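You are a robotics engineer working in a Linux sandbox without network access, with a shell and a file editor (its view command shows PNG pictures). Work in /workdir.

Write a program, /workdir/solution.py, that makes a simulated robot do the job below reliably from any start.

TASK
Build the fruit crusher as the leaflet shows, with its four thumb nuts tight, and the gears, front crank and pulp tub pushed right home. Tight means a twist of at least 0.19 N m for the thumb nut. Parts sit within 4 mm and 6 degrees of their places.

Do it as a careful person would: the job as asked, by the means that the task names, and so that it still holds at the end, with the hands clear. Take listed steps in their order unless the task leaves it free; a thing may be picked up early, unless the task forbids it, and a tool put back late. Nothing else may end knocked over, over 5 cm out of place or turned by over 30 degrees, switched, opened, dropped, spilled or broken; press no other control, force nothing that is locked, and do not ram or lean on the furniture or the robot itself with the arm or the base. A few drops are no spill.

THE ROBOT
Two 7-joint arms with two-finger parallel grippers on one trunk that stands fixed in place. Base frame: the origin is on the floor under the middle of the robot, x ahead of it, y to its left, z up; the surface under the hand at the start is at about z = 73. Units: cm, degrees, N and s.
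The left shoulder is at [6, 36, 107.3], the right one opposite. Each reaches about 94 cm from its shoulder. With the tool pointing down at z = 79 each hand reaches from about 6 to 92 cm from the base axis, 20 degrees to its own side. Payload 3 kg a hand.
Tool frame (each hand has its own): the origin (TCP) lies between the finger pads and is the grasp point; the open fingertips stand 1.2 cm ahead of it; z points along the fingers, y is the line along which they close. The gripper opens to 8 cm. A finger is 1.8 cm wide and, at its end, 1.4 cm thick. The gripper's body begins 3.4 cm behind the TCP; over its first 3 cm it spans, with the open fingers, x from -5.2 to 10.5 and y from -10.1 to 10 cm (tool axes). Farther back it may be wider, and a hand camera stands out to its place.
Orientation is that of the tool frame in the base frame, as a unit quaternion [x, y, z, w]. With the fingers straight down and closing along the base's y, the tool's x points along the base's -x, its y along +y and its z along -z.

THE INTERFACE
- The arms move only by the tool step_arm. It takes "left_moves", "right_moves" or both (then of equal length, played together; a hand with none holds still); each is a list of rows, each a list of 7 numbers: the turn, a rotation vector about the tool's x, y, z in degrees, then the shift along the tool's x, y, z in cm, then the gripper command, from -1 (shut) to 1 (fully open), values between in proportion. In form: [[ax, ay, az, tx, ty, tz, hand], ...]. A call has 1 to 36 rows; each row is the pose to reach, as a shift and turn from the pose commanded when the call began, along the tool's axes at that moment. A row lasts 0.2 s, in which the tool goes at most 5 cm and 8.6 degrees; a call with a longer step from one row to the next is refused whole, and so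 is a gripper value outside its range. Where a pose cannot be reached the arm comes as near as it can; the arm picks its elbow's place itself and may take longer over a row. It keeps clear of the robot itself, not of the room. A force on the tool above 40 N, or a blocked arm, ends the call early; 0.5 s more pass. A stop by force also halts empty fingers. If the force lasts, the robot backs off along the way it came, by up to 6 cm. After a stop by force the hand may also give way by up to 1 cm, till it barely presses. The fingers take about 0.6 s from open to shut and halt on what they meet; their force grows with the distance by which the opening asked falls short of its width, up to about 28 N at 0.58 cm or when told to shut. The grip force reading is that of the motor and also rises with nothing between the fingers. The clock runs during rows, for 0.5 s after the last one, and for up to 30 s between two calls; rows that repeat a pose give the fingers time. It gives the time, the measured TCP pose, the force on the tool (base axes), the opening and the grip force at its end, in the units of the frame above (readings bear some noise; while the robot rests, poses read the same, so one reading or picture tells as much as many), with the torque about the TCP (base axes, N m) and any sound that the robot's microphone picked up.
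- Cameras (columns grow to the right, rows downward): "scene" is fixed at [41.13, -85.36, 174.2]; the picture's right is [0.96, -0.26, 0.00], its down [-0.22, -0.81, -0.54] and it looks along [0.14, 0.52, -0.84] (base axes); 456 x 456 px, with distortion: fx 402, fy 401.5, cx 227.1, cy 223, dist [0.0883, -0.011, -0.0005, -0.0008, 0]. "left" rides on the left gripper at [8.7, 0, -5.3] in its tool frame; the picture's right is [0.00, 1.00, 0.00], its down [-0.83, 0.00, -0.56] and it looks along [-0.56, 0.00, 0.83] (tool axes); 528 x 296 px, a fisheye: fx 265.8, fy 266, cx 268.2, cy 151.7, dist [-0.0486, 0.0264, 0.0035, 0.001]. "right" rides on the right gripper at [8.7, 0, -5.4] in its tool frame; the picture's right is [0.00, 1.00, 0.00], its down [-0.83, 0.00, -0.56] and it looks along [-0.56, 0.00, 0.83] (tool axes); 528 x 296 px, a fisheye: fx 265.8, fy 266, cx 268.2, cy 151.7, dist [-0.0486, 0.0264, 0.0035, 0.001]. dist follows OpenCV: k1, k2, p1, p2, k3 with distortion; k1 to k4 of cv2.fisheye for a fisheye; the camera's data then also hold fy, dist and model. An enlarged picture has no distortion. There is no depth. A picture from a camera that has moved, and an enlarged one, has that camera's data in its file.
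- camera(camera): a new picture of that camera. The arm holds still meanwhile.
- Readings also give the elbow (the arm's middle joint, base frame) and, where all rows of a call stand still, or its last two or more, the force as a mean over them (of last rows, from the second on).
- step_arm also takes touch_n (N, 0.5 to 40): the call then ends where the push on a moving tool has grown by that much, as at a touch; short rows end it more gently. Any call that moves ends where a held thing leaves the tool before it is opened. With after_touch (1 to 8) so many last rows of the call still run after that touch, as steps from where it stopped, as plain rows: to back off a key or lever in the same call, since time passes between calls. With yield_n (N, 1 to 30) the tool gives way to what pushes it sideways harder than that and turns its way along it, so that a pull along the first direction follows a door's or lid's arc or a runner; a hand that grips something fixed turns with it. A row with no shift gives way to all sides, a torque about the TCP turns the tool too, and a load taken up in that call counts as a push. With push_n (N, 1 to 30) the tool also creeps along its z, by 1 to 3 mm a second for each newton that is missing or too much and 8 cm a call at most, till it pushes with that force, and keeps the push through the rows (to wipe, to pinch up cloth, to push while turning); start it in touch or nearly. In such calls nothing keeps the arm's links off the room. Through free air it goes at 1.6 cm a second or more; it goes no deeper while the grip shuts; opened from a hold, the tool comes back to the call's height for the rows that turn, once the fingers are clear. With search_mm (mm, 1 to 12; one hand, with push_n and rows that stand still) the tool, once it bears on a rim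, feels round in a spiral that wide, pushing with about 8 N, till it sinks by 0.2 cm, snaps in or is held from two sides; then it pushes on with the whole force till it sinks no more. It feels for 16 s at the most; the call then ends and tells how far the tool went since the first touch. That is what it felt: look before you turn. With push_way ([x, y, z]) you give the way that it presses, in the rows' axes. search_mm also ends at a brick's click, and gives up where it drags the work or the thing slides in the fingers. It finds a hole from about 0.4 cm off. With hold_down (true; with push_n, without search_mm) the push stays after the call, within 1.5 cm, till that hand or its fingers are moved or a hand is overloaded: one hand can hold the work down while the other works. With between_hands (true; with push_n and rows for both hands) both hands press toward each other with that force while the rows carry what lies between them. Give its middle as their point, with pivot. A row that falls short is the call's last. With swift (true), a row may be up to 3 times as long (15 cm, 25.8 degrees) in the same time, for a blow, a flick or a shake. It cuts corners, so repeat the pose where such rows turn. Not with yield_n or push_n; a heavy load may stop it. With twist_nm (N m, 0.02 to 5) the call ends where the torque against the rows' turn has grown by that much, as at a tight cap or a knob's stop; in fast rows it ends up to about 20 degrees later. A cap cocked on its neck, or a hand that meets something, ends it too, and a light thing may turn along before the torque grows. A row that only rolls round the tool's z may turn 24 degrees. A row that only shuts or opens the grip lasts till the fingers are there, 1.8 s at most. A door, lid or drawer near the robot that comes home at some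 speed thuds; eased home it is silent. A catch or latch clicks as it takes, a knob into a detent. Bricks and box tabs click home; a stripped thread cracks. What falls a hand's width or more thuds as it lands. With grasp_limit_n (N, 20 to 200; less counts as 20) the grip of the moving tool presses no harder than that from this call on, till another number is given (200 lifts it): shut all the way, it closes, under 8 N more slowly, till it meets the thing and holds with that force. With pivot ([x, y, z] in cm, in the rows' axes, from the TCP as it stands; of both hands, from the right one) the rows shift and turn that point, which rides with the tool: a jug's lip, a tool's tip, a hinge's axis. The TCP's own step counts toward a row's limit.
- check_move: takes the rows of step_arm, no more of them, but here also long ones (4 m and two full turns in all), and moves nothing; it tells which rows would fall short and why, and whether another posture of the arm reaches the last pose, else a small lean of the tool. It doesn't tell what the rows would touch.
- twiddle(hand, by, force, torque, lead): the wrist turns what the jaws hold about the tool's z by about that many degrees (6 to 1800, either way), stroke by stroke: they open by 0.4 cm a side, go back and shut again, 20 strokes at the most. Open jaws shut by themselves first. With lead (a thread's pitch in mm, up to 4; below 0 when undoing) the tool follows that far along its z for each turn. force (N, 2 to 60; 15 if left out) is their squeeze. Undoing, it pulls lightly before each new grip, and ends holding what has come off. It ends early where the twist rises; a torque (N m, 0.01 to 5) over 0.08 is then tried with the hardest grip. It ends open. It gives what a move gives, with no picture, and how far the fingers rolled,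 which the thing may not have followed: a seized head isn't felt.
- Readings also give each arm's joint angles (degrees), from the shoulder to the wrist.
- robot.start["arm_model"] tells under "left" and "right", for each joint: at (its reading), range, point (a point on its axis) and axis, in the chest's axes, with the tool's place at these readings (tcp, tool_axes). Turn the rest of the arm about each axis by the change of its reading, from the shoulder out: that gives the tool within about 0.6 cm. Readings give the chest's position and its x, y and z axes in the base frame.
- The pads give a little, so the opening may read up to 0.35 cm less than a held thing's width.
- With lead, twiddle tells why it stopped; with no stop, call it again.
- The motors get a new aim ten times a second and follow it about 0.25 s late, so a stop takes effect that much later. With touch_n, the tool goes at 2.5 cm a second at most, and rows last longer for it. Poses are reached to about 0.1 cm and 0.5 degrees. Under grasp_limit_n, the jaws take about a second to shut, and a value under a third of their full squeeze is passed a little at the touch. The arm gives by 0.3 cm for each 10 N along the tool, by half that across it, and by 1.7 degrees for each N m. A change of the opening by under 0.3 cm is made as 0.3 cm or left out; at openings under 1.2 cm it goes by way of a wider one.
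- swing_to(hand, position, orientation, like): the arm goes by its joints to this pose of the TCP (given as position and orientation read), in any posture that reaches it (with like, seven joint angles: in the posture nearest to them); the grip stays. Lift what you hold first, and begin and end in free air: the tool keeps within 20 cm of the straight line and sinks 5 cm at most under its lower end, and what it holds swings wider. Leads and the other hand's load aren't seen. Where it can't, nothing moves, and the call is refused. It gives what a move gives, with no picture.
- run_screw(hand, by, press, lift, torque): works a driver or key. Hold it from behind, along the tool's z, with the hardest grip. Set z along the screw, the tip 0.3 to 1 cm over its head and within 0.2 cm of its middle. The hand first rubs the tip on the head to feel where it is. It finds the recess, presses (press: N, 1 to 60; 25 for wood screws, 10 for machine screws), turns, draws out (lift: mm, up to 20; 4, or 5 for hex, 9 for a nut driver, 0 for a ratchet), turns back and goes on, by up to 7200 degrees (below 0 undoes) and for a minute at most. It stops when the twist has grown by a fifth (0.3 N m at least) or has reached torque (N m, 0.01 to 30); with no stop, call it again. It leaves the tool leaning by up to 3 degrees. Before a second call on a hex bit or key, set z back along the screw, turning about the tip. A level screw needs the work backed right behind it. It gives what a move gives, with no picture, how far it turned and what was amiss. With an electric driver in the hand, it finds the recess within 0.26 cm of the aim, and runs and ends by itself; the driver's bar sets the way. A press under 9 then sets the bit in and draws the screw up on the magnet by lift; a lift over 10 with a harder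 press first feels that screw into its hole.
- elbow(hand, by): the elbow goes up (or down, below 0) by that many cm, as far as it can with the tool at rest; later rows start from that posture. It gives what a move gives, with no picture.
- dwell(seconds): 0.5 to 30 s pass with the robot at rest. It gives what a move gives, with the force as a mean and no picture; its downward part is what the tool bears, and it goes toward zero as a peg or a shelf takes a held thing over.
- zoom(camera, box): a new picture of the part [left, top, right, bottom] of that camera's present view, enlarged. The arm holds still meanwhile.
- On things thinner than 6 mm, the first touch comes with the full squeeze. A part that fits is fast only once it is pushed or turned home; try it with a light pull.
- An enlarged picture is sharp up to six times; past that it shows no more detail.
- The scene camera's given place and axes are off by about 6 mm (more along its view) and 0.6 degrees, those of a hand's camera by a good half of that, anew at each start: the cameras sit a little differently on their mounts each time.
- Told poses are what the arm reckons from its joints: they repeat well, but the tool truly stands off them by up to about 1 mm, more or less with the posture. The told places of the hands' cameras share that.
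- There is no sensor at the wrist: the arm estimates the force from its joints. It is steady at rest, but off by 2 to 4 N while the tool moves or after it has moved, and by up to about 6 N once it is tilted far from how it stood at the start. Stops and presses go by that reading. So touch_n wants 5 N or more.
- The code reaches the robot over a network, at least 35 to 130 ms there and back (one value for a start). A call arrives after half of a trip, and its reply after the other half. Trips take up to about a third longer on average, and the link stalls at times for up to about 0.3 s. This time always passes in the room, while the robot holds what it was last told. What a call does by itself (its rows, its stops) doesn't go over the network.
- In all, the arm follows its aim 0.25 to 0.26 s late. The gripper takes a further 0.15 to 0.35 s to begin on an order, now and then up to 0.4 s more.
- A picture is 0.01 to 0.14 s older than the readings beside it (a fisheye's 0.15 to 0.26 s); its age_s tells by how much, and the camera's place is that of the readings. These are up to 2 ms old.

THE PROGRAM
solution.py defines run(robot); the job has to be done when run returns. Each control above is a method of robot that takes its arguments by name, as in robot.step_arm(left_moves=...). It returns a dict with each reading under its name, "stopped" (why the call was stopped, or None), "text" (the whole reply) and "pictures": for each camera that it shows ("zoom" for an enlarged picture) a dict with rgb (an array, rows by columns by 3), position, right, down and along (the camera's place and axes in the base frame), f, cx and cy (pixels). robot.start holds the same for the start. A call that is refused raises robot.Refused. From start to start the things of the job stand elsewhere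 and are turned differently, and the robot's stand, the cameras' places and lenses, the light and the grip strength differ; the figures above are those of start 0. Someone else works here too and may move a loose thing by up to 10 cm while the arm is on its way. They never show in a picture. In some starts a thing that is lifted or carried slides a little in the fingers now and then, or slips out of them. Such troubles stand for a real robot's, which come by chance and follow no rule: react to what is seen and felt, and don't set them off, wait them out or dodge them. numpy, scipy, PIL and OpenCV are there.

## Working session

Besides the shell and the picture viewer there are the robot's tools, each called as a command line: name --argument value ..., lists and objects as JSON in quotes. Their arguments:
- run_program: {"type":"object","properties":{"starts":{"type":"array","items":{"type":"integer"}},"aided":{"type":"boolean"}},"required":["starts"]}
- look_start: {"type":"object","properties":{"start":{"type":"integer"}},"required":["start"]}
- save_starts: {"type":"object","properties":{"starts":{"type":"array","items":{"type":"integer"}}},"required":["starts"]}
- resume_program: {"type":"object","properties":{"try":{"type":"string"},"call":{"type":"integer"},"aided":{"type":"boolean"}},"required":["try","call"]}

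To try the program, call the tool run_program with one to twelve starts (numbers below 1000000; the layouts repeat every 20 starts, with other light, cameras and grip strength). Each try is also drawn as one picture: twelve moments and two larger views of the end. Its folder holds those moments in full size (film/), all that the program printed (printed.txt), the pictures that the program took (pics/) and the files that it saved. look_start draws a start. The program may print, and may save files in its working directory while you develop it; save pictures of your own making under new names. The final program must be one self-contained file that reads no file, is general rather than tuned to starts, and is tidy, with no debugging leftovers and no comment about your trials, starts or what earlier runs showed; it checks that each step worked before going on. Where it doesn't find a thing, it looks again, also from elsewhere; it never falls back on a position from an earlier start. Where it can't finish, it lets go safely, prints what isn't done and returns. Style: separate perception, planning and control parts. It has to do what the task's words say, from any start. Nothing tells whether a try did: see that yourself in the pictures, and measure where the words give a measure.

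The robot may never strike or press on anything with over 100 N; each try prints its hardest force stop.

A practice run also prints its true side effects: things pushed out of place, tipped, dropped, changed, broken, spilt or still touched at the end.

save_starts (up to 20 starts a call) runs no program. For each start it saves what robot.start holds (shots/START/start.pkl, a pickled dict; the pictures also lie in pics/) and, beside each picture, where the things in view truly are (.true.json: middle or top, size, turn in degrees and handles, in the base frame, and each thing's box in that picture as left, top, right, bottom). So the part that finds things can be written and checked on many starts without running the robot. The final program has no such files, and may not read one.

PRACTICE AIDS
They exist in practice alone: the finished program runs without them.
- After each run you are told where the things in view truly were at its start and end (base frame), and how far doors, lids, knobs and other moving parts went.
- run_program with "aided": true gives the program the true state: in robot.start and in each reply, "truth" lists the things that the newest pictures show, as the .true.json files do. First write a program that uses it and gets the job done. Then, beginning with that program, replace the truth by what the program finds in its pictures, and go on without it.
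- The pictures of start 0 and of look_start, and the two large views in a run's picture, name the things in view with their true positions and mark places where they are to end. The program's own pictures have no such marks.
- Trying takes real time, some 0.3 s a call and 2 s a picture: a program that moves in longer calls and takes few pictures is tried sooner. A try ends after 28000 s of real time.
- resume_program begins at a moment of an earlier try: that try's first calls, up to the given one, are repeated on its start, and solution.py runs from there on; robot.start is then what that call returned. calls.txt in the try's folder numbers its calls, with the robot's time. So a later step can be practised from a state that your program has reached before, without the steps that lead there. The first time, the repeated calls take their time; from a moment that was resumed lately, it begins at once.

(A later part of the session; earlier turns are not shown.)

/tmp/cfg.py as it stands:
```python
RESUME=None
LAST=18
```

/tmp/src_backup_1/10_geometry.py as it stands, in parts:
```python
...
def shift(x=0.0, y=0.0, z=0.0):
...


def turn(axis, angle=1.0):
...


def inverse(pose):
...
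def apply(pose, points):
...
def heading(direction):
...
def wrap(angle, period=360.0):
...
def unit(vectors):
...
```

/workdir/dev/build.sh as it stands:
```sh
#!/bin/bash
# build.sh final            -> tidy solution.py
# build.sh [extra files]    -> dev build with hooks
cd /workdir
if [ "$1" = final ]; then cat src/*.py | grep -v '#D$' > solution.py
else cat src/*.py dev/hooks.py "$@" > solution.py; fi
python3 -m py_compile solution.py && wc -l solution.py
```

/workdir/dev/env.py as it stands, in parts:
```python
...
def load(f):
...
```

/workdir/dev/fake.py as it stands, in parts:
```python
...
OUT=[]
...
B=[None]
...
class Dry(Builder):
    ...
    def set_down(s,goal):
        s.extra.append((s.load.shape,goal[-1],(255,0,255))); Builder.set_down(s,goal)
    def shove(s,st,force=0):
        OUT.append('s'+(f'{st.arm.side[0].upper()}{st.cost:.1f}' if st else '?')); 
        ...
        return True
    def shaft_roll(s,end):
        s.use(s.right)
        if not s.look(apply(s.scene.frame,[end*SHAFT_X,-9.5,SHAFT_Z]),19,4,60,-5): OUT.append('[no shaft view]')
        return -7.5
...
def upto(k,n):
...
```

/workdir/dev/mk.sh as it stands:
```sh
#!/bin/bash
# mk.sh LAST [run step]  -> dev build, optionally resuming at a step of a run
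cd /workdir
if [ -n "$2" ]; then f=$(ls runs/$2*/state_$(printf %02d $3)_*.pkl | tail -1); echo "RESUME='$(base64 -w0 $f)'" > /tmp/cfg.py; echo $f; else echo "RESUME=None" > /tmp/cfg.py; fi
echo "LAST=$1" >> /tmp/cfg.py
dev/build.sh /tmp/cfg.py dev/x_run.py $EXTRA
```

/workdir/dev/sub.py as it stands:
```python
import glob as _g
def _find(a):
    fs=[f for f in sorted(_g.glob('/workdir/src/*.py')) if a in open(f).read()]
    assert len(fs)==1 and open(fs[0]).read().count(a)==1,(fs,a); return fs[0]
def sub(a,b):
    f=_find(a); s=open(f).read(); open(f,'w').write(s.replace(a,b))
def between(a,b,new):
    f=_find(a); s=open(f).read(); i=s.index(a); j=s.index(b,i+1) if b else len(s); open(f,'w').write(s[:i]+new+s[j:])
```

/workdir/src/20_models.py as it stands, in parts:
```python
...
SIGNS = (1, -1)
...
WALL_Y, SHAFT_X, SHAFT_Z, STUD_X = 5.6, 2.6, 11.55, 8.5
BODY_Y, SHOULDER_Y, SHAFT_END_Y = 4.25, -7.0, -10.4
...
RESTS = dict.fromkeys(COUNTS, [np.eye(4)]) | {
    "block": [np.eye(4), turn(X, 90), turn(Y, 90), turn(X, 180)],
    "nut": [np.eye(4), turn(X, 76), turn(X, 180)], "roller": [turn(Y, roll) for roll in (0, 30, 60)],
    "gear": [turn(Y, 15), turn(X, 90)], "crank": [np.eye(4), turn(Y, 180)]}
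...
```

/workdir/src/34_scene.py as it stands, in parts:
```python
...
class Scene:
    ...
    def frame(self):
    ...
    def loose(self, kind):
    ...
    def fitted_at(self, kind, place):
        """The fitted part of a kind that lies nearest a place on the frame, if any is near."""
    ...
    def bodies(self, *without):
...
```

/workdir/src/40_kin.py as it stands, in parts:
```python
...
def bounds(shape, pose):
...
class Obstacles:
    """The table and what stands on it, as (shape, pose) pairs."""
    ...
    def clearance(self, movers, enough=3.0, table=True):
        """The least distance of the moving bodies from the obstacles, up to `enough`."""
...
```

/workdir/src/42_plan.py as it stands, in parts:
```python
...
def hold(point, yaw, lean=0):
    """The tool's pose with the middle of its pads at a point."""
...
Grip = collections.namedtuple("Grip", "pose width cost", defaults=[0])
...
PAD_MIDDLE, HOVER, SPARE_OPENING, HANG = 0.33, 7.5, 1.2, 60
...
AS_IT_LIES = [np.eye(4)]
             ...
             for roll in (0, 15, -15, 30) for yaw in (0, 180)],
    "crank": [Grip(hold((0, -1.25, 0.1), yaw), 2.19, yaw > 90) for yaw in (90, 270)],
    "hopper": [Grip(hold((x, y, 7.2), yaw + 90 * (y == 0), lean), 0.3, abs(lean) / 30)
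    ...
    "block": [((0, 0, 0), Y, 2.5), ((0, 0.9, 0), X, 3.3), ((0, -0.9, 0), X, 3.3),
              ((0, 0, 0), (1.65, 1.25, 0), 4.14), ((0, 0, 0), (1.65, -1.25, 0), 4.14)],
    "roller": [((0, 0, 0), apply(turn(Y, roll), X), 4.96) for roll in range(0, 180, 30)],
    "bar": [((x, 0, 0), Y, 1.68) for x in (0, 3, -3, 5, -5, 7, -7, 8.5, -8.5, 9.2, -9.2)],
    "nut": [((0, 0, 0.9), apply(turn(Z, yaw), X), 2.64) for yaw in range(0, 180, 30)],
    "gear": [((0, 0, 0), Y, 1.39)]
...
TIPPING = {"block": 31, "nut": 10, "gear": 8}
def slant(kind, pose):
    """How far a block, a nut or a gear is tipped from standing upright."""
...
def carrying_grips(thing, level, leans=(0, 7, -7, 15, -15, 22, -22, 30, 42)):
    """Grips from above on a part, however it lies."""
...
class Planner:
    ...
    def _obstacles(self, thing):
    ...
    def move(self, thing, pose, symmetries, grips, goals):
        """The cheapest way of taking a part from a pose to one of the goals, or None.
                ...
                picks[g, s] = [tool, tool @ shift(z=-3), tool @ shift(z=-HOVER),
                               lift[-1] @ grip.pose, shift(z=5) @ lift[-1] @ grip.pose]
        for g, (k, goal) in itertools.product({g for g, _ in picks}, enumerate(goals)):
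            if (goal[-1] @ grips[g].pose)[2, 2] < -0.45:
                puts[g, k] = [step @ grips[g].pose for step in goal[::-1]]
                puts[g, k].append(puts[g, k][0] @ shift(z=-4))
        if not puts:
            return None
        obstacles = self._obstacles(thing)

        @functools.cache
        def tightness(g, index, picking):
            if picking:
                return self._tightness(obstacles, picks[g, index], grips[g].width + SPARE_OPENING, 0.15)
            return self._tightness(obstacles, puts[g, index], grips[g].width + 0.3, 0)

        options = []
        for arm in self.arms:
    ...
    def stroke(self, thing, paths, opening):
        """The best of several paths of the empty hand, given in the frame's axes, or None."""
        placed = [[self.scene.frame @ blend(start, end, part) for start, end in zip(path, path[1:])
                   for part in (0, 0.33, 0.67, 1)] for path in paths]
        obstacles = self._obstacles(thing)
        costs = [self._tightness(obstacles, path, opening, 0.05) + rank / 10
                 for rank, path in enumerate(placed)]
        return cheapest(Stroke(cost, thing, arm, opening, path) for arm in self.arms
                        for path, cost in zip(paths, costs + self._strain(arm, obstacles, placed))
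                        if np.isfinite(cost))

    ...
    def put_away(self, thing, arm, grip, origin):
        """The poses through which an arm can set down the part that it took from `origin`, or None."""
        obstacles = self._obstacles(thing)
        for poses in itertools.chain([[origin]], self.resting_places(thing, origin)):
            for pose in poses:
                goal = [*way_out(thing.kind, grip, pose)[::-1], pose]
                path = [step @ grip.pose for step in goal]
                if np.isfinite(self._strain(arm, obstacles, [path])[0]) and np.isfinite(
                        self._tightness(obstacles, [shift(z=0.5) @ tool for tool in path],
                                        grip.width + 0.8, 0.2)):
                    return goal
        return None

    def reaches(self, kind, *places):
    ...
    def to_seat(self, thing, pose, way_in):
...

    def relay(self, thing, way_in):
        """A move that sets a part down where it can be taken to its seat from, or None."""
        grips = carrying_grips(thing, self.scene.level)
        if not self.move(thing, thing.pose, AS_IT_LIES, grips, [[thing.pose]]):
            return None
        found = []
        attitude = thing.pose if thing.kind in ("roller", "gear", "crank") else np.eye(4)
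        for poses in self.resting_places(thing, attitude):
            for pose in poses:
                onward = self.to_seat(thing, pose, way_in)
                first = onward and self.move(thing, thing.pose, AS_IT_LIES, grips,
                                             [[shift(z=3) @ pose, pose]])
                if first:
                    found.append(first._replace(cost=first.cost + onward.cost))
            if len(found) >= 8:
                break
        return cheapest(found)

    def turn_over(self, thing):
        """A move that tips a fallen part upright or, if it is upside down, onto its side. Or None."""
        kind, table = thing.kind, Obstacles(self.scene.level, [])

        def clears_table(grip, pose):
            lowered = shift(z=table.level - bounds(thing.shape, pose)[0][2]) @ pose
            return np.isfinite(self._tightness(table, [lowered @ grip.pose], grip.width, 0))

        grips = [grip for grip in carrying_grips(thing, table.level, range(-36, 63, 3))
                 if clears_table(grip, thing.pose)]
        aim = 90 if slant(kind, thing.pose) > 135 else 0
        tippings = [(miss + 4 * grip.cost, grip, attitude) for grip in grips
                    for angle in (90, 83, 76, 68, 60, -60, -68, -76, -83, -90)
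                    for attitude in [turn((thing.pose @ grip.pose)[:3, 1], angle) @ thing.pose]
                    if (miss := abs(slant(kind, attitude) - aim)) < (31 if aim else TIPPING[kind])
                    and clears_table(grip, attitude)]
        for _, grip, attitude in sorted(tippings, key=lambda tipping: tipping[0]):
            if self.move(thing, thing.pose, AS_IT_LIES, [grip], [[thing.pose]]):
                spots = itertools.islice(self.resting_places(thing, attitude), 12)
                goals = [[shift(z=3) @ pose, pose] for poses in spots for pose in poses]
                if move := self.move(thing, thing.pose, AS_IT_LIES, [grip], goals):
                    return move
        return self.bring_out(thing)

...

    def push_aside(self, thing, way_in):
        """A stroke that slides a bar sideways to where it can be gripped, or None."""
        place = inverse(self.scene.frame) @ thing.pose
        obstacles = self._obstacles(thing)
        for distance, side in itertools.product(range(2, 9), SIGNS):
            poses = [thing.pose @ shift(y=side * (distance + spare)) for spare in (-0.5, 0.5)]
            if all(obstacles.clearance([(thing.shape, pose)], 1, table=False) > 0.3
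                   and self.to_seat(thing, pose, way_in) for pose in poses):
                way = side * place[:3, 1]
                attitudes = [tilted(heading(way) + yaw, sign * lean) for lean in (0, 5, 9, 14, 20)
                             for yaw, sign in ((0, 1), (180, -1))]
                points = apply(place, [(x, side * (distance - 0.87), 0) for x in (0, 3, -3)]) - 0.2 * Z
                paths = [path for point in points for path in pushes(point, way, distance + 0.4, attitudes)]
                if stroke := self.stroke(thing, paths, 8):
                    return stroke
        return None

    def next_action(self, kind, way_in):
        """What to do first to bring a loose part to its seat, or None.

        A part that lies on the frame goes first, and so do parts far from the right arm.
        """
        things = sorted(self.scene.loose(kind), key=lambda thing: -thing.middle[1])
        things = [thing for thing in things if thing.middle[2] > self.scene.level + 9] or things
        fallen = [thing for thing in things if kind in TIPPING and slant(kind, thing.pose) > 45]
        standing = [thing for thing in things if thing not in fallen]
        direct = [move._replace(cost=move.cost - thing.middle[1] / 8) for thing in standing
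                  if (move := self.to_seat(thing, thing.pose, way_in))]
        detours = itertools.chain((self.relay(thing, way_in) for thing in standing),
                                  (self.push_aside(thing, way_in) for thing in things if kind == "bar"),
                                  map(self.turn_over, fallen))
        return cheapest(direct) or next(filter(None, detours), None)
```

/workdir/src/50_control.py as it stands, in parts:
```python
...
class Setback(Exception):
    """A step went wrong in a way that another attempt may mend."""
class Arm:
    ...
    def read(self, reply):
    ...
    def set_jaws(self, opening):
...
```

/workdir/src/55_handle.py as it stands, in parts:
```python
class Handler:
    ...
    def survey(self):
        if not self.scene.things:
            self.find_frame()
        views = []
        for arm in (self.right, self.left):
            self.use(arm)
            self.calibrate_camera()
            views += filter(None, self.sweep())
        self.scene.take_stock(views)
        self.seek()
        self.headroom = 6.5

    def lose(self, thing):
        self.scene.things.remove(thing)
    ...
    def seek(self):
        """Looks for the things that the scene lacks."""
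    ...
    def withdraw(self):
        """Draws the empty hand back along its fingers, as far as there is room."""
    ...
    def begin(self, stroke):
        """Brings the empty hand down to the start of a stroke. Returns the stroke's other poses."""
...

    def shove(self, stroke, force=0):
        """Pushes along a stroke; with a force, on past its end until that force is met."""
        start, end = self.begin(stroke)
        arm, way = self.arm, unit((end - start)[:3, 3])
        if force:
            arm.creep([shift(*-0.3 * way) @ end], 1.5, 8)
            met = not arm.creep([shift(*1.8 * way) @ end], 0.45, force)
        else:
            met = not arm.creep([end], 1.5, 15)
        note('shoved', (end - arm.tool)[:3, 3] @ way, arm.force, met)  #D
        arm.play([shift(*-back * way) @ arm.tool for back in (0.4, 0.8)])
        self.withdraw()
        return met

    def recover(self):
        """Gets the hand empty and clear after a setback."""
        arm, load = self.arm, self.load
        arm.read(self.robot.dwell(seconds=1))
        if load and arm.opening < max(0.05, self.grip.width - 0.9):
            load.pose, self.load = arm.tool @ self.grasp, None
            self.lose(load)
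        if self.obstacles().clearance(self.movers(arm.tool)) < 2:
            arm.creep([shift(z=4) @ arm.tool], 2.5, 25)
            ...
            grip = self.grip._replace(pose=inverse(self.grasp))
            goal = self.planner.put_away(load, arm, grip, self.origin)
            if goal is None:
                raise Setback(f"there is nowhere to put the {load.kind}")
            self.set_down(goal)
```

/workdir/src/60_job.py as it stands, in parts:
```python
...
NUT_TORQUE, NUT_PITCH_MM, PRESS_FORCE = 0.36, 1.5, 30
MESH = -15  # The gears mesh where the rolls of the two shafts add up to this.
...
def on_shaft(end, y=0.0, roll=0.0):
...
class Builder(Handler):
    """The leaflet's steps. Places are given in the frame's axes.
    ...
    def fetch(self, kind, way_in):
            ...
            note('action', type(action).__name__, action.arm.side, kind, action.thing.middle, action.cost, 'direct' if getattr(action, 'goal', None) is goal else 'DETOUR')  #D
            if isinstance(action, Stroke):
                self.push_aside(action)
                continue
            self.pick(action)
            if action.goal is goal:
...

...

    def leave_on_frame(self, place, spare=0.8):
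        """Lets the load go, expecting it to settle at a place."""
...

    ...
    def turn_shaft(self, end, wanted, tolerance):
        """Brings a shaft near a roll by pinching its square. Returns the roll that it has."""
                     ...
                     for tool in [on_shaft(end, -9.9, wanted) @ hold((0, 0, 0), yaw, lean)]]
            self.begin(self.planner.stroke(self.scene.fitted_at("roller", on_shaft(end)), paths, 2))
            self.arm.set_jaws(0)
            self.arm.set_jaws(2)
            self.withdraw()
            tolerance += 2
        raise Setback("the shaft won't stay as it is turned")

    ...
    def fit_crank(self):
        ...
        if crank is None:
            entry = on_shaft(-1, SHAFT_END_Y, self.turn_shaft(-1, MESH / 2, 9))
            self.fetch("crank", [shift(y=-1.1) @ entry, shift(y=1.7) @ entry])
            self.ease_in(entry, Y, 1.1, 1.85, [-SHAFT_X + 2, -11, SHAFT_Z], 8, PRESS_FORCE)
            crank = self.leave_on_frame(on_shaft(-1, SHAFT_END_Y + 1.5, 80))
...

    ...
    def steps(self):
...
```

```bash
cd /workdir && cat > /tmp/e.py <<'E'
exec(open('/workdir/dev/sub.py').read())
sub('''    def relay(self, thing, way_in):
        """A move that sets a part down where it can be taken to its seat from, or None."""
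        grips = carrying_grips(thing, self.scene.level)
        if not self.move(thing, thing.pose, AS_IT_LIES, grips, [[thing.pose]]):
            return None
''','''    def can_lift(self, thing, pose, grips):
        return self.move(thing, pose, AS_IT_LIES, grips, [[pose]]) is not None

    def relay(self, thing, way_in):
        """A move that sets a part down where it can be taken to its seat from, or None."""
        grips = carrying_grips(thing, self.scene.level)
        if not self.can_lift(thing, thing.pose, grips):
            return None
''')
sub("if self.move(thing, thing.pose, AS_IT_LIES, [grip], [[thing.pose]]):","if self.can_lift(thing, thing.pose, [grip]):")
sub("    def push_aside(self, thing, way_in):","    def push_aside(self, thing):")
sub('''        obstacles = self._obstacles(thing)
        for distance, side in itertools.product(range(2, 9), SIGNS):''','''        obstacles, grips = self._obstacles(thing), carrying_grips(thing, self.scene.level)
        for distance, side in itertools.product(range(2, 9), SIGNS):''')
sub("and self.to_seat(thing, pose, way_in) for pose in poses):","and self.can_lift(thing, pose, grips) for pose in poses):")
sub("self.push_aside(thing, way_in) for thing in things","self.push_aside(thing) for thing in things")
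E
python3 /tmp/e.py; (python3 dev/fake.py 18 > /tmp/dryA.txt 2>&1 &) ; python3 dev/fake.py 17; sleep 2; cat /tmp/dryA.txt
cat > /tmp/t3.py <<'E'
__name__='x'
exec(open('/workdir/dev/fake.py').read())
rng=np.random.default_rng(int(sys.argv[1]))
for k in rng.choice(20,4,replace=False):
  for n,kind,atts in ((4,'block',RESTS['block'][1:]),(12,'nut',RESTS['nut'][1:]),(14,'gear',RESTS['gear']),(15,'crank',RESTS['crank'][1:]),(6,'roller',RESTS['roller'][:1])):
    b0=upto(k,n); import copy
    for ai,att in enumerate(atts):
        b=b0; B[0]=b
        saved=[(t,t.pose,t.fitted) for t in b.scene.things]; sa=[(a,a.tool,a.joints) for a in (b.left,b.right)]; arm=b.arm
        t=b.scene.loose(kind)[0]
        ob=Obstacles(b.scene.level,b.scene.bodies(t))
        while True:
            p=b.scene.frame@shift(rng.uniform(-20,20),rng.uniform(-30,25))@turn(Z,rng.uniform(0,360))@shift(z=-bounds(t.shape,att)[0][2])@att
            if ob.clearance([(t.shape,p)],1,False)>0.1 and np.abs(apply(inverse(b.scene.frame),p[:3,3])[:2]).max()>11: break
        t.pose=p; OUT.clear(); name,f,*a=b.steps()[n]; t0=time.time()
        try: f(*a)
        except Setback as e: OUT.append(f'FAIL({e})'); b.load=None
        print(k,kind,ai,apply(inverse(b.scene.frame),p[:3,3]).round(0),f'{time.time()-t0:.0f}s',','.join(OUT),flush=True)
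        for t,p,fi in saved: t.pose,t.fitted=p,fi
        for a,tl,j in sa: a.tool,a.joints=tl,j
        b.arm=arm
E
(python3 /tmp/t3.py 1 > /tmp/dryA.txt 2>&1 &); timeout 500 python3 /tmp/t3.py 2; cat /tmp/dryA.txt
```

```text
17 22s blo:L0.5 blo:R0.6 blo:L2.7~,R-0.6 blo:R4.4~,R4.8 rol:R8.0 rol:R10.1 bar:R5.7 bar:R4.2>,sR4.2,R8.4 nut:R1.3 nut:L-2.3 nut:R-1.4 nut:R-0.6 gea:R8.6,sR1.3 gea:R9.3,sR1.7 cra:R6.1,sR0.6 dow: hop:L-0.8 tub:L-0.1,sL1.1
5 block 0 [-18. -15.   1.] 2s L4.6~,R0.6
5 block 1 [  2. -22.   2.] 4s FAIL(no block can be brought to its place)
5 block 2 [19.  8.  1.] 2s R4.8~,[unreach 3/17],R4.2~,R0.7
5 nut 0 [-13. -11.   1.] 3s FAIL(no nut can be brought to its place)
5 nut 1 [17. -4.  2.] 6s R5.5~,L1.8~,R1.3~,L1.3~,L1.3~,L1.3~,FAIL(the nut can't be taken up the right way)
5 gear 0 [15.  7.  3.] 1s R4.7,sR1.7
5 gear 1 [16.  4.  1.] 2s R6.3~,R2.2,sR1.7
5 crank 0 [16. 16.  1.] 0s FAIL(no crank can be brought to its place)
5 roller 0 [19.  3.  2.] 5s R5.4~,R1.7
14 block 0 [ -4. -19.   1.] 4s R1.5~,R4.8~,R4.3
14 block 1 [-19.  16.   2.] 1s L4.9~,L0.7
14 block 2 [ 19. -17.   1.] 9s R6.0~,L3.3~,R1.9~,R1.7~,R1.9~,R1.7~,FAIL(the block can't be taken up the right way)
14 nut 0 [17. 13.  1.] 2s L1.8~,L5.9~,R-0.9
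14 nut 1 [ -8. -29.   2.] 3s R5.7~,R1.9~,R1.3~,R1.3~,R1.3~,R1.3~,FAIL(the nut can't be taken up the right way)
14 gear 0 [ -2. -12.   3.] 0s FAIL(no gear can be brought to its place)
14 gear 1 [ -2. -13.   1.] 2s R6.9~,L4.3,sR1.7
14 crank 0 [-9. 20.  1.] 0s FAIL(no crank can be brought to its place)
14 roller 0 [15. 14.  2.] 0s R3.6,[hit -2.1@13/20]
2 block 0 [19.  4.  1.] 3s L2.9~,R5.1~,L0.2
2 block 1 [-2. 14.  2.] 2s L2.0~,R4.6~,R-0.2
2 block 2 [ 2. 13.  1.] 8s L5.7~,R1.4~,R1.4~,R1.4~,R1.4~,R1.4~,FAIL(the block can't be taken up the right way)
2 nut 0 [19.  3.  1.] 2s FAIL(no nut can be brought to its place)
2 nut 1 [-18.  19.   2.] 3s L4.4~,L1.3~,L1.3~,L1.3~,L1.3~,L1.3~,FAIL(the nut can't be taken up the right way)
2 gear 0 [ -8. -24.   3.] 1s R6.4,sR1.7
2 gear 1 [16.  7.  1.] 1s R6.7~,R1.0,sR1.7
2 crank 0 [-15.  23.   1.] 0s FAIL(no crank can be brought to its place)
2 roller 0 [-17. -21.   2.] 2s L6.0~,R0.3
4 block 0 [-16. -22.   1.] 4s FAIL(no block can be brought to its place)
4 block 1 [ 17. -11.   2.] 2s FAIL(no block can be brought to its place)
4 block 2 [-11.  22.   1.] 1s L4.1~,L4.2~,R1.2
4 nut 0 [-14. -16.   1.] 1s R5.5~,R3.4
4 nut 1 [-13. -13.   2.] 4s L5.4~,R1.3~,L1.3~,L1.3~,L1.3~,L1.3~,FAIL(the nut can't be taken up the right way)
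4 gear 0 [ -2. -15.   3.] 1s R11.0,sR1.7
4 gear 1 [ 10. -20.   1.] 2s R7.9~,R2.6,sR1.7
4 crank 0 [-7. 13.  1.] 0s FAIL(no crank can be brought to its place)
4 roller 0 [ 18. -24.   2.] 3s R8.2~,R1.4
14 block 0 [ 12. -13.   1.] 8s R6.0~,[unreach 1/22],L4.2~,L4.3
14 block 1 [-9. 16.  2.] 1s R5.8~,R-1.5
14 block 2 [13.  8.  1.] 6s R6.6~,[unreach 5/20],L4.6~,L3.3~,R-1.8
14 nut 0 [-12.  14.   1.] 3s L1.9~,R5.4~,R-0.9
14 nut 1 [-17.  17.   2.] 3s L4.4~,R1.3~,L1.3~,R1.3~,L1.3~,R1.3~,FAIL(the nut can't be taken up the right way)
14 gear 0 [15. -4.  3.] 5s R5.1~,R1.6,sR1.7
14 gear 1 [-20.   6.   1.] 2s L6.7~,[unreach 2/17],[unreach 1/21],R2.9,sR1.7
14 crank 0 [ 13. -14.   1.] 0s FAIL(no crank can be brought to its place)
14 roller 0 [-10. -16.   2.] 0s R6.0
9 block 0 [14. 10.  1.] 4s L5.5~,L3.2~,R-1.5
9 block 1 [-12. -14.   2.] 2s L5.4~,R4.9
9 block 2 [11. 14.  1.] 6s L4.8~,L1.0~,R1.0~,R1.0~,R1.1~,R1.0~,FAIL(the block can't be taken up the right way)
9 nut 0 [ 4. 20.  1.] 1s R5.6~,[hit -0.5@1/7],R-2.0
9 nut 1 [ 11. -14.   2.] 3s R5.7~,L1.4~,R1.3~,R1.3~,R1.3~,R1.3~,FAIL(the nut can't be taken up the right way)
9 gear 0 [ -4. -14.   3.] 1s R6.3,[hit -0.0@2/7],sR1.7
9 gear 1 [-15.  10.   1.] 2s R6.4~,R1.3,sR1.7
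9 crank 0 [ -4. -17.   1.] 1s FAIL(no crank can be brought to its place)
9 roller 0 [-4. 24.  2.] 0s R1.6
19 block 0 [-4. 22.  1.] 4s R5.2~,R3.2~,R1.7
19 block 1 [20. 12.  2.] 3s FAIL(no block can be brought to its place)
19 block 2 [ 19. -14.   1.] 7s R5.6~,L1.4~,R1.4~,R1.4~,R1.4~,R1.4~,FAIL(the block can't be taken up the right way)
19 nut 0 [ -2. -18.   1.] 1s R5.4~,R3.4
19 nut 1 [-19. -13.   2.] 4s R5.1~,L1.3~,L1.4~,L1.3~,R1.3~,R1.3~,FAIL(the nut can't be taken up the right way)
19 gear 0 [-10.  17.   3.] 1s R3.7,sR1.7
19 gear 1 [ 11. -16.   1.] 2s R8.3~,R3.3,sR1.7
19 crank 0 [-13.   7.   1.] 0s FAIL(no crank can be brought to its place)
19 roller 0 [  0. -22.   2.] 0s R8.0
8 block 0 [ -9. -23.   1.] 1s R5.1~,L5.0
8 block 1 [-13. -19.   2.] 1s L3.8~,L5.3
8 block 2 [ 18. -29.   1.] 5s R4.7~,L5.7~,L5.3
8 nut 0 [-16.  11.   1.] 1s L5.1~,[jump j5 95],R-0.8
8 nut 1 [  8. -21.   2.] 3s R5.7~,L1.3~,R2.3~,R1.3~,L1.3~,L1.3~,FAIL(the nut can't be taken up the right way)
8 gear 0 [-19. -25.   3.] 1s L6.1,sR1.7
8 gear 1 [-18. -25.   1.] 1s R5.5~,R6.2,sR1.7
8 crank 0 [ 10. -11.   1.] 1s FAIL(no crank can be brought to its place)
8 roller 0 [-17.  23.   2.] 0s R2.1
```

```bash
cd /workdir && cat > /tmp/e.py <<'E'
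exec(open('/workdir/dev/sub.py').read())
sub('''    "crank": [Grip(hold((0, -1.25, 0.1), yaw), 2.19, yaw > 90) for yaw in (90, 270)],''',
'''    "crank": [Grip(turn(Y, flip) @ hold((0, -1.25, 0.1), yaw), 2.19, yaw > 90)
              for flip in (0, 180) for yaw in (90, 270)],''')
sub('''            entry = on_shaft(-1, SHAFT_END_Y, self.turn_shaft(-1, MESH / 2, 9))
''','''            self.seek()
            flip = 180 * (self.scene.loose("crank")[0].pose[2, 2] < 0)
            entry = on_shaft(-1, SHAFT_END_Y, self.turn_shaft(-1, MESH / 2, 9) + flip)
''')
sub("[-SHAFT_X + 2, -11, SHAFT_Z], 8, PRESS_FORCE)","apply(entry, [2, -0.6, 0]), 8, PRESS_FORCE)")
sub('''            goal = self.planner.put_away(load, arm, grip, self.origin)
            if goal is None:
                raise Setback(f"there is nowhere to put the {load.kind}")
            self.set_down(goal)''','''            self.set_down(self.planner.put_away(load, arm, grip, self.origin))''')
sub('''the part that it took from `origin`, or None."""''','''the part that it took from `origin`."""''')
sub('''                    return goal
        return None
''','''                    return goal
        return [shift(z=5) @ origin, origin]
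''')
E
python3 /tmp/e.py; python3 - <<'E'
s=open('/workdir/dev/fake.py').read()
s=s.replace("Builder.set_down(s,goal)\n","""t=s.load; Builder.set_down(s,goal)
        if t.kind in ('block','nut'):
            sl=slant(t.kind,t.pose); want=0 if sl<45 else 180 if sl>135 else 90 if t.kind=='block' else 76
            if abs(sl-want)>2:
                m=t.middle; p=turn(unit(np.cross(Z,t.pose[:3,2])),want-sl)@t.pose; p[:3,3]=m; t.pose=shift(z=s.scene.level-bounds(t.shape,p)[0][2])@p; OUT.append(f'({sl:.0f})')
""")
open('/workdir/dev/fake.py','w').write(s)
E
sed -i "s/,(14,'gear',RESTS\['gear'\])//; s/,(6,'roller',RESTS\['roller'\]\[:1\])//" /tmp/t3.py
(python3 /tmp/t3.py 1 > /tmp/dryA.txt 2>&1 &); timeout 500 python3 /tmp/t3.py 2; sleep 10; cat /tmp/dryA.txt
```

```text
5 block 0 [-18. -15.   1.] 1s L4.6~,(14),R0.4
5 block 1 [  2. -22.   2.] 2s FAIL(no block can be brought to its place)
5 block 2 [19.  8.  1.] 2s R4.8~,[unreach 3/17],(104),R4.4~,(14),R0.2
5 nut 0 [-13. -11.   1.] 3s FAIL(no nut can be brought to its place)
5 nut 1 [17. -4.  2.] 6s R5.5~,(112),R5.4~,(8),L2.9
5 crank 0 [-16. -24.   1.] 0s R7.0,sR0.6
14 block 0 [16.  7.  1.] 3s L2.9~,R5.3~,(14),R-2.1
14 block 1 [16.  4.  2.] 3s FAIL(no block can be brought to its place)
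14 block 2 [  1. -18.   1.] 10s R5.5~,(120),L2.0~,L5.2~,(22),R4.4
14 nut 0 [-18.   9.   1.] 2s R4.7~,R-1.4
14 nut 1 [16. 16.  2.] 3s L5.0~,(104),L4.0~,R-0.9
14 crank 0 [-19.  16.   1.] 0s R1.7,sR0.6
2 block 0 [ 0. 22.  1.] 1s R5.7~,(7),L-0.3
2 block 1 [17. 13.  2.] 3s FAIL(no block can be brought to its place)
2 block 2 [ -2. -12.   1.] 15s FAIL(no block can be brought to its place)
2 nut 0 [-20. -22.   1.] 1s L6.0~,L4.3
2 nut 1 [-9. 20.  2.] 3s L5.5~,(104),R3.9~,R-0.9
2 crank 0 [-18. -19.   1.] 1s L6.5,sR0.6
4 block 0 [ 11. -26.   1.] 5s FAIL(no block can be brought to its place)
4 block 1 [19.  4.  2.] 2s R6.5~,(30),R4.4
4 block 2 [-2. 14.  1.] 8s L5.1~,(120),L4.8~,(14),R0.7
4 nut 0 [ 2. 14.  1.] 3s FAIL(no nut can be brought to its place)
4 nut 1 [19.  3.  2.] 11s R5.3~,(120),L6.1~,R-0.5
4 crank 0 [-18.  19.   1.] 1s R1.6,[unreach 1/16],sR0.6
14 block 0 [ 12. -13.   1.] 2s R6.0~,[unreach 1/22],(30),R4.4
14 block 1 [-9. 16.  2.] 1s R5.8~,(14),R-1.7
14 block 2 [13.  8.  1.] 3s R6.6~,[unreach 5/20],(112),L5.7~,(14),R-1.4
14 nut 0 [-12.  14.   1.] 3s L1.9~,R5.4~,(8),R-0.9
14 nut 1 [-17.  17.   2.] 2s L4.4~,(104),R5.5~,R-0.9
14 crank 0 [-20.   6.   1.] 0s R1.7,sR0.6
9 block 0 [ 13. -14.   1.] 2s R4.7~,(30),R4.1
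9 block 1 [ 6. 14.  2.] 3s FAIL(no block can be brought to its place)
9 block 2 [-14.  -3.   1.] 3s L5.6~,(104),L3.9~,[jump j5 73],[jump j5 70],(22),L3.2
9 nut 0 [15.  6.  1.] 2s L5.1~,(8),R-2.5
9 nut 1 [ 11. -18.   2.] 3s R5.5~,(104),R4.9~,(8),L2.8
9 crank 0 [-17.  15.   1.] 1s R1.2,sR0.6
19 block 0 [ -5. -13.   1.] 5s FAIL(no block can be brought to its place)
19 block 1 [-13.  -8.   2.] 3s FAIL(no block can be brought to its place)
19 block 2 [  2. -19.   1.] 5s R6.3~,(112),R4.7~,(14),R1.9
19 nut 0 [-10. -16.   1.] 1s R4.9~,R3.3
19 nut 1 [-10.  12.   2.] 4s L5.1~,(112),L4.0~,R1.0
19 crank 0 [-12. -14.   1.] 4s R3.2~,R2.3,sR0.6
8 block 0 [11. 14.  1.] 5s FAIL(no block can be brought to its place)
8 block 1 [-12. -23.   2.] 1s L4.9~,(14),R3.9
8 block 2 [ 11. -14.   1.] 2s R4.1~,(104),R4.1~,(22),R-0.2
8 nut 0 [ -4. -14.   1.] 3s FAIL(no nut can be brought to its place)
8 nut 1 [-15.  10.   2.] 4s L3.8~,(104),L3.9~,R-0.8
8 crank 0 [ -4. -17.   1.] 1s R4.5,sR0.6
```

```bash
cd /workdir && cat > /tmp/e.py <<'E'
exec(open('/workdir/dev/sub.py').read())
sub('''              ((0, 0, 0), (1.65, 1.25, 0), 4.14), ((0, 0, 0), (1.65, -1.25, 0), 4.14)],''',
'''              ((0, 0, 0), (1.65, 1.25, 0), 4.14), ((0, 0, 0), (1.65, -1.25, 0), 4.14),
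              ((1, 0, 0), Z, 2.6), ((-1, 0, 0), Z, 2.6)],''')
sub('''    "nut": [((0, 0, 0.9), apply(turn(Z, yaw), X), 2.64) for yaw in range(0, 180, 30)],''',
'''    "nut": [((0, 0, 0), Z, 3.2)]
    + [((0, 0, 0.9), apply(turn(Z, yaw), X), 2.64) for yaw in range(0, 180, 30)],''')
sub("opening, 0.05) + rank / 10","opening, 0.05) + 0.5 * rank / len(paths)")
sub('''    def next_action(self, kind, way_in):''','''    def straddle(self, thing):
        """A stroke that brings the jaws round a small part from wherever there is room, or None."""
        middle = apply(inverse(self.scene.frame), thing.middle) + 0.2 * Z
        tools = [hold(middle, yaw, lean) for lean in (0, 15, -15, 30) for yaw in range(0, 360, 15)]
        return self.stroke(thing, [[tool @ shift(z=-HOVER), tool] for tool in tools], 2 * thing.shape.radius + 0.3)

    def next_action(self, kind, way_in):''')
sub('''                                  map(self.turn_over, fallen))''','''                                  map(self.turn_over, fallen),
                                  (self.straddle(thing) for thing in things if kind in TIPPING))''')
sub('''            if isinstance(action, Stroke):
                self.push_aside(action)
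                continue
''','''            if isinstance(action, Stroke):
                (self.push_aside if kind == "bar" else self.square_up)(action)
                continue
''')
sub('''    def leave_on_frame(self''','''    def square_up(self, stroke):
        """Lets the jaws turn a part their own way, so that it can be gripped from there."""
        self.pinch(stroke)
        self.lose(stroke.thing)

    def leave_on_frame(self''')
sub('''            self.begin(self.planner.stroke(self.scene.fitted_at("roller", on_shaft(end)), paths, 2))
            self.arm.set_jaws(0)
            self.arm.set_jaws(2)
            self.withdraw()
''','''            self.pinch(self.planner.stroke(self.scene.fitted_at("roller", on_shaft(end)), paths, 2))
''')
sub('''    def shove(self, stroke, force=0):''','''    def pinch(self, stroke):
        """Shuts the jaws on a thing for a moment."""
        self.begin(stroke)
        self.arm.set_jaws(0)
        self.arm.set_jaws(stroke.opening)
        self.withdraw()

    def shove(self, stroke, force=0):''')
E
python3 /tmp/e.py; python3 - <<'E'
s=open('/workdir/dev/fake.py').read()
s=s.replace("    def shaft_roll(s,end):","""    def square_up(s,st):
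        t=st.thing; tool=s.scene.frame@st.path[-1]; s.pinch(st)
        ax=[a for a in t.pose[:3,:3].T[::-1] if abs(a[2])<.3][0]
        d=wrap(heading(tool[:3,1])-heading(ax),90); m=t.middle; t.pose=turn(Z,d)@t.pose; t.pose[:3,3]=m
    def shaft_roll(s,end):""")
open('/workdir/dev/fake.py','w').write(s)
E
sed -i "s/,(15,'crank',RESTS\['crank'\]\[1:\])/,(14,'gear',RESTS['gear'][:1])/" /tmp/t3.py
(python3 /tmp/t3.py 1 > /tmp/dryA.txt 2>&1 &); timeout 500 python3 /tmp/t3.py 2 | grep -E 'FAIL|>'; sleep 10; grep -E 'FAIL|>' /tmp/dryA.txt
```

```text
2 block 2 [ -2. -13.   1.] 27s R1.5>,R3.4~,L3.9~,(104),L4.1~,[jump j5 113],[jump j5 123],(30),R-1.0
4 block 0 [ 11. -26.   1.] 8s R0.4>,R3.9~,(30),R3.9
4 nut 0 [ 2. 14.  1.] 7s L0.8>,L2.2~,L4.4~,R-0.5
19 block 1 [-13.  -8.   2.] 33s R2.2>,R2.2>,R2.2>,R2.2>,R2.2>,R2.2>,FAIL(the block can't be taken up the right way)
```

```bash
cd /workdir; cp /tmp/t3.py dev/t_fallen.py; cat /tmp/dryA.txt | cut -c1-140; grep -n "def pinch\|def straddle\|def square_up" src/*.py
```

```text
14 block 0 [ 12. -13.   1.] 2s R6.0~,[unreach 1/22],(30),R4.4
14 block 1 [-9. 16.  2.] 1s R5.8~,(14),R-1.7
14 block 2 [13.  8.  1.] 4s R6.6~,[unreach 5/20],(112),L5.7~,(14),R-1.4
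14 nut 0 [-12.  14.   1.] 3s L1.4~,R5.4~,(8),R-0.9
14 nut 1 [-17.  17.   2.] 3s L4.4~,(104),R5.5~,R-0.9
14 gear 0 [15. -4.  3.] 5s R5.1~,R1.6,sR1.7
9 block 0 [-20.   6.   1.] 1s R5.7~,(7),L3.4
9 block 1 [ 13. -14.   2.] 3s R1.4~,L4.6~,(14),R3.0
9 block 2 [ 6. 14.  1.] 8s L6.2~,(120),L4.0~,(14),R-2.6
9 nut 0 [-14.  -3.   1.] 2s L5.6~,R-0.1
9 nut 1 [16.  6.  2.] 5s R4.7~,(112),L5.8~,(8),L-1.6
9 gear 0 [ 11. -18.   3.] 1s R5.1,sR1.7
19 block 0 [ -5. -13.   1.] 4s R1.9~,L4.6~,(7),R1.9
19 block 1 [-13.  -8.   2.] 33s R2.2>,R2.2>,R2.2>,R2.2>,R2.2>,R2.2>,FAIL(the block can't be taken up the right way)
19 block 2 [  2. -19.   1.] 5s R6.3~,(112),R4.7~,(14),R1.9
19 nut 0 [-10. -16.   1.] 1s R4.9~,R3.3
19 nut 1 [-10.  12.   2.] 4s L5.1~,(112),L4.0~,R1.0
19 gear 0 [-15.  -9.   3.] 1s R6.7,sR1.7
8 block 0 [13. 10.  1.] 1s L5.9~,(22),R0.7
8 block 1 [-12. -15.   2.] 2s L5.4~,(30),R4.4
8 block 2 [11. 13.  1.] 6s L5.9~,(120),L4.8~,(14),R-1.7
8 nut 0 [-11. -23.   1.] 1s L5.8~,R3.9
8 nut 1 [ 11. -14.   2.] 2s R4.0~,(104),R4.0~,R3.4
8 gear 0 [-15.  10.   3.] 1s L2.5,sR1.7
src/42_plan.py:352:    def straddle(self, thing):
src/55_handle.py:325:    def pinch(self, stroke):
src/60_job.py:50:    def square_up(self, stroke):
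```

```bash
cd /workdir && dev/mk.sh 18 && cp -r src /tmp/src_bak2
```

```text
2352 solution.py
```

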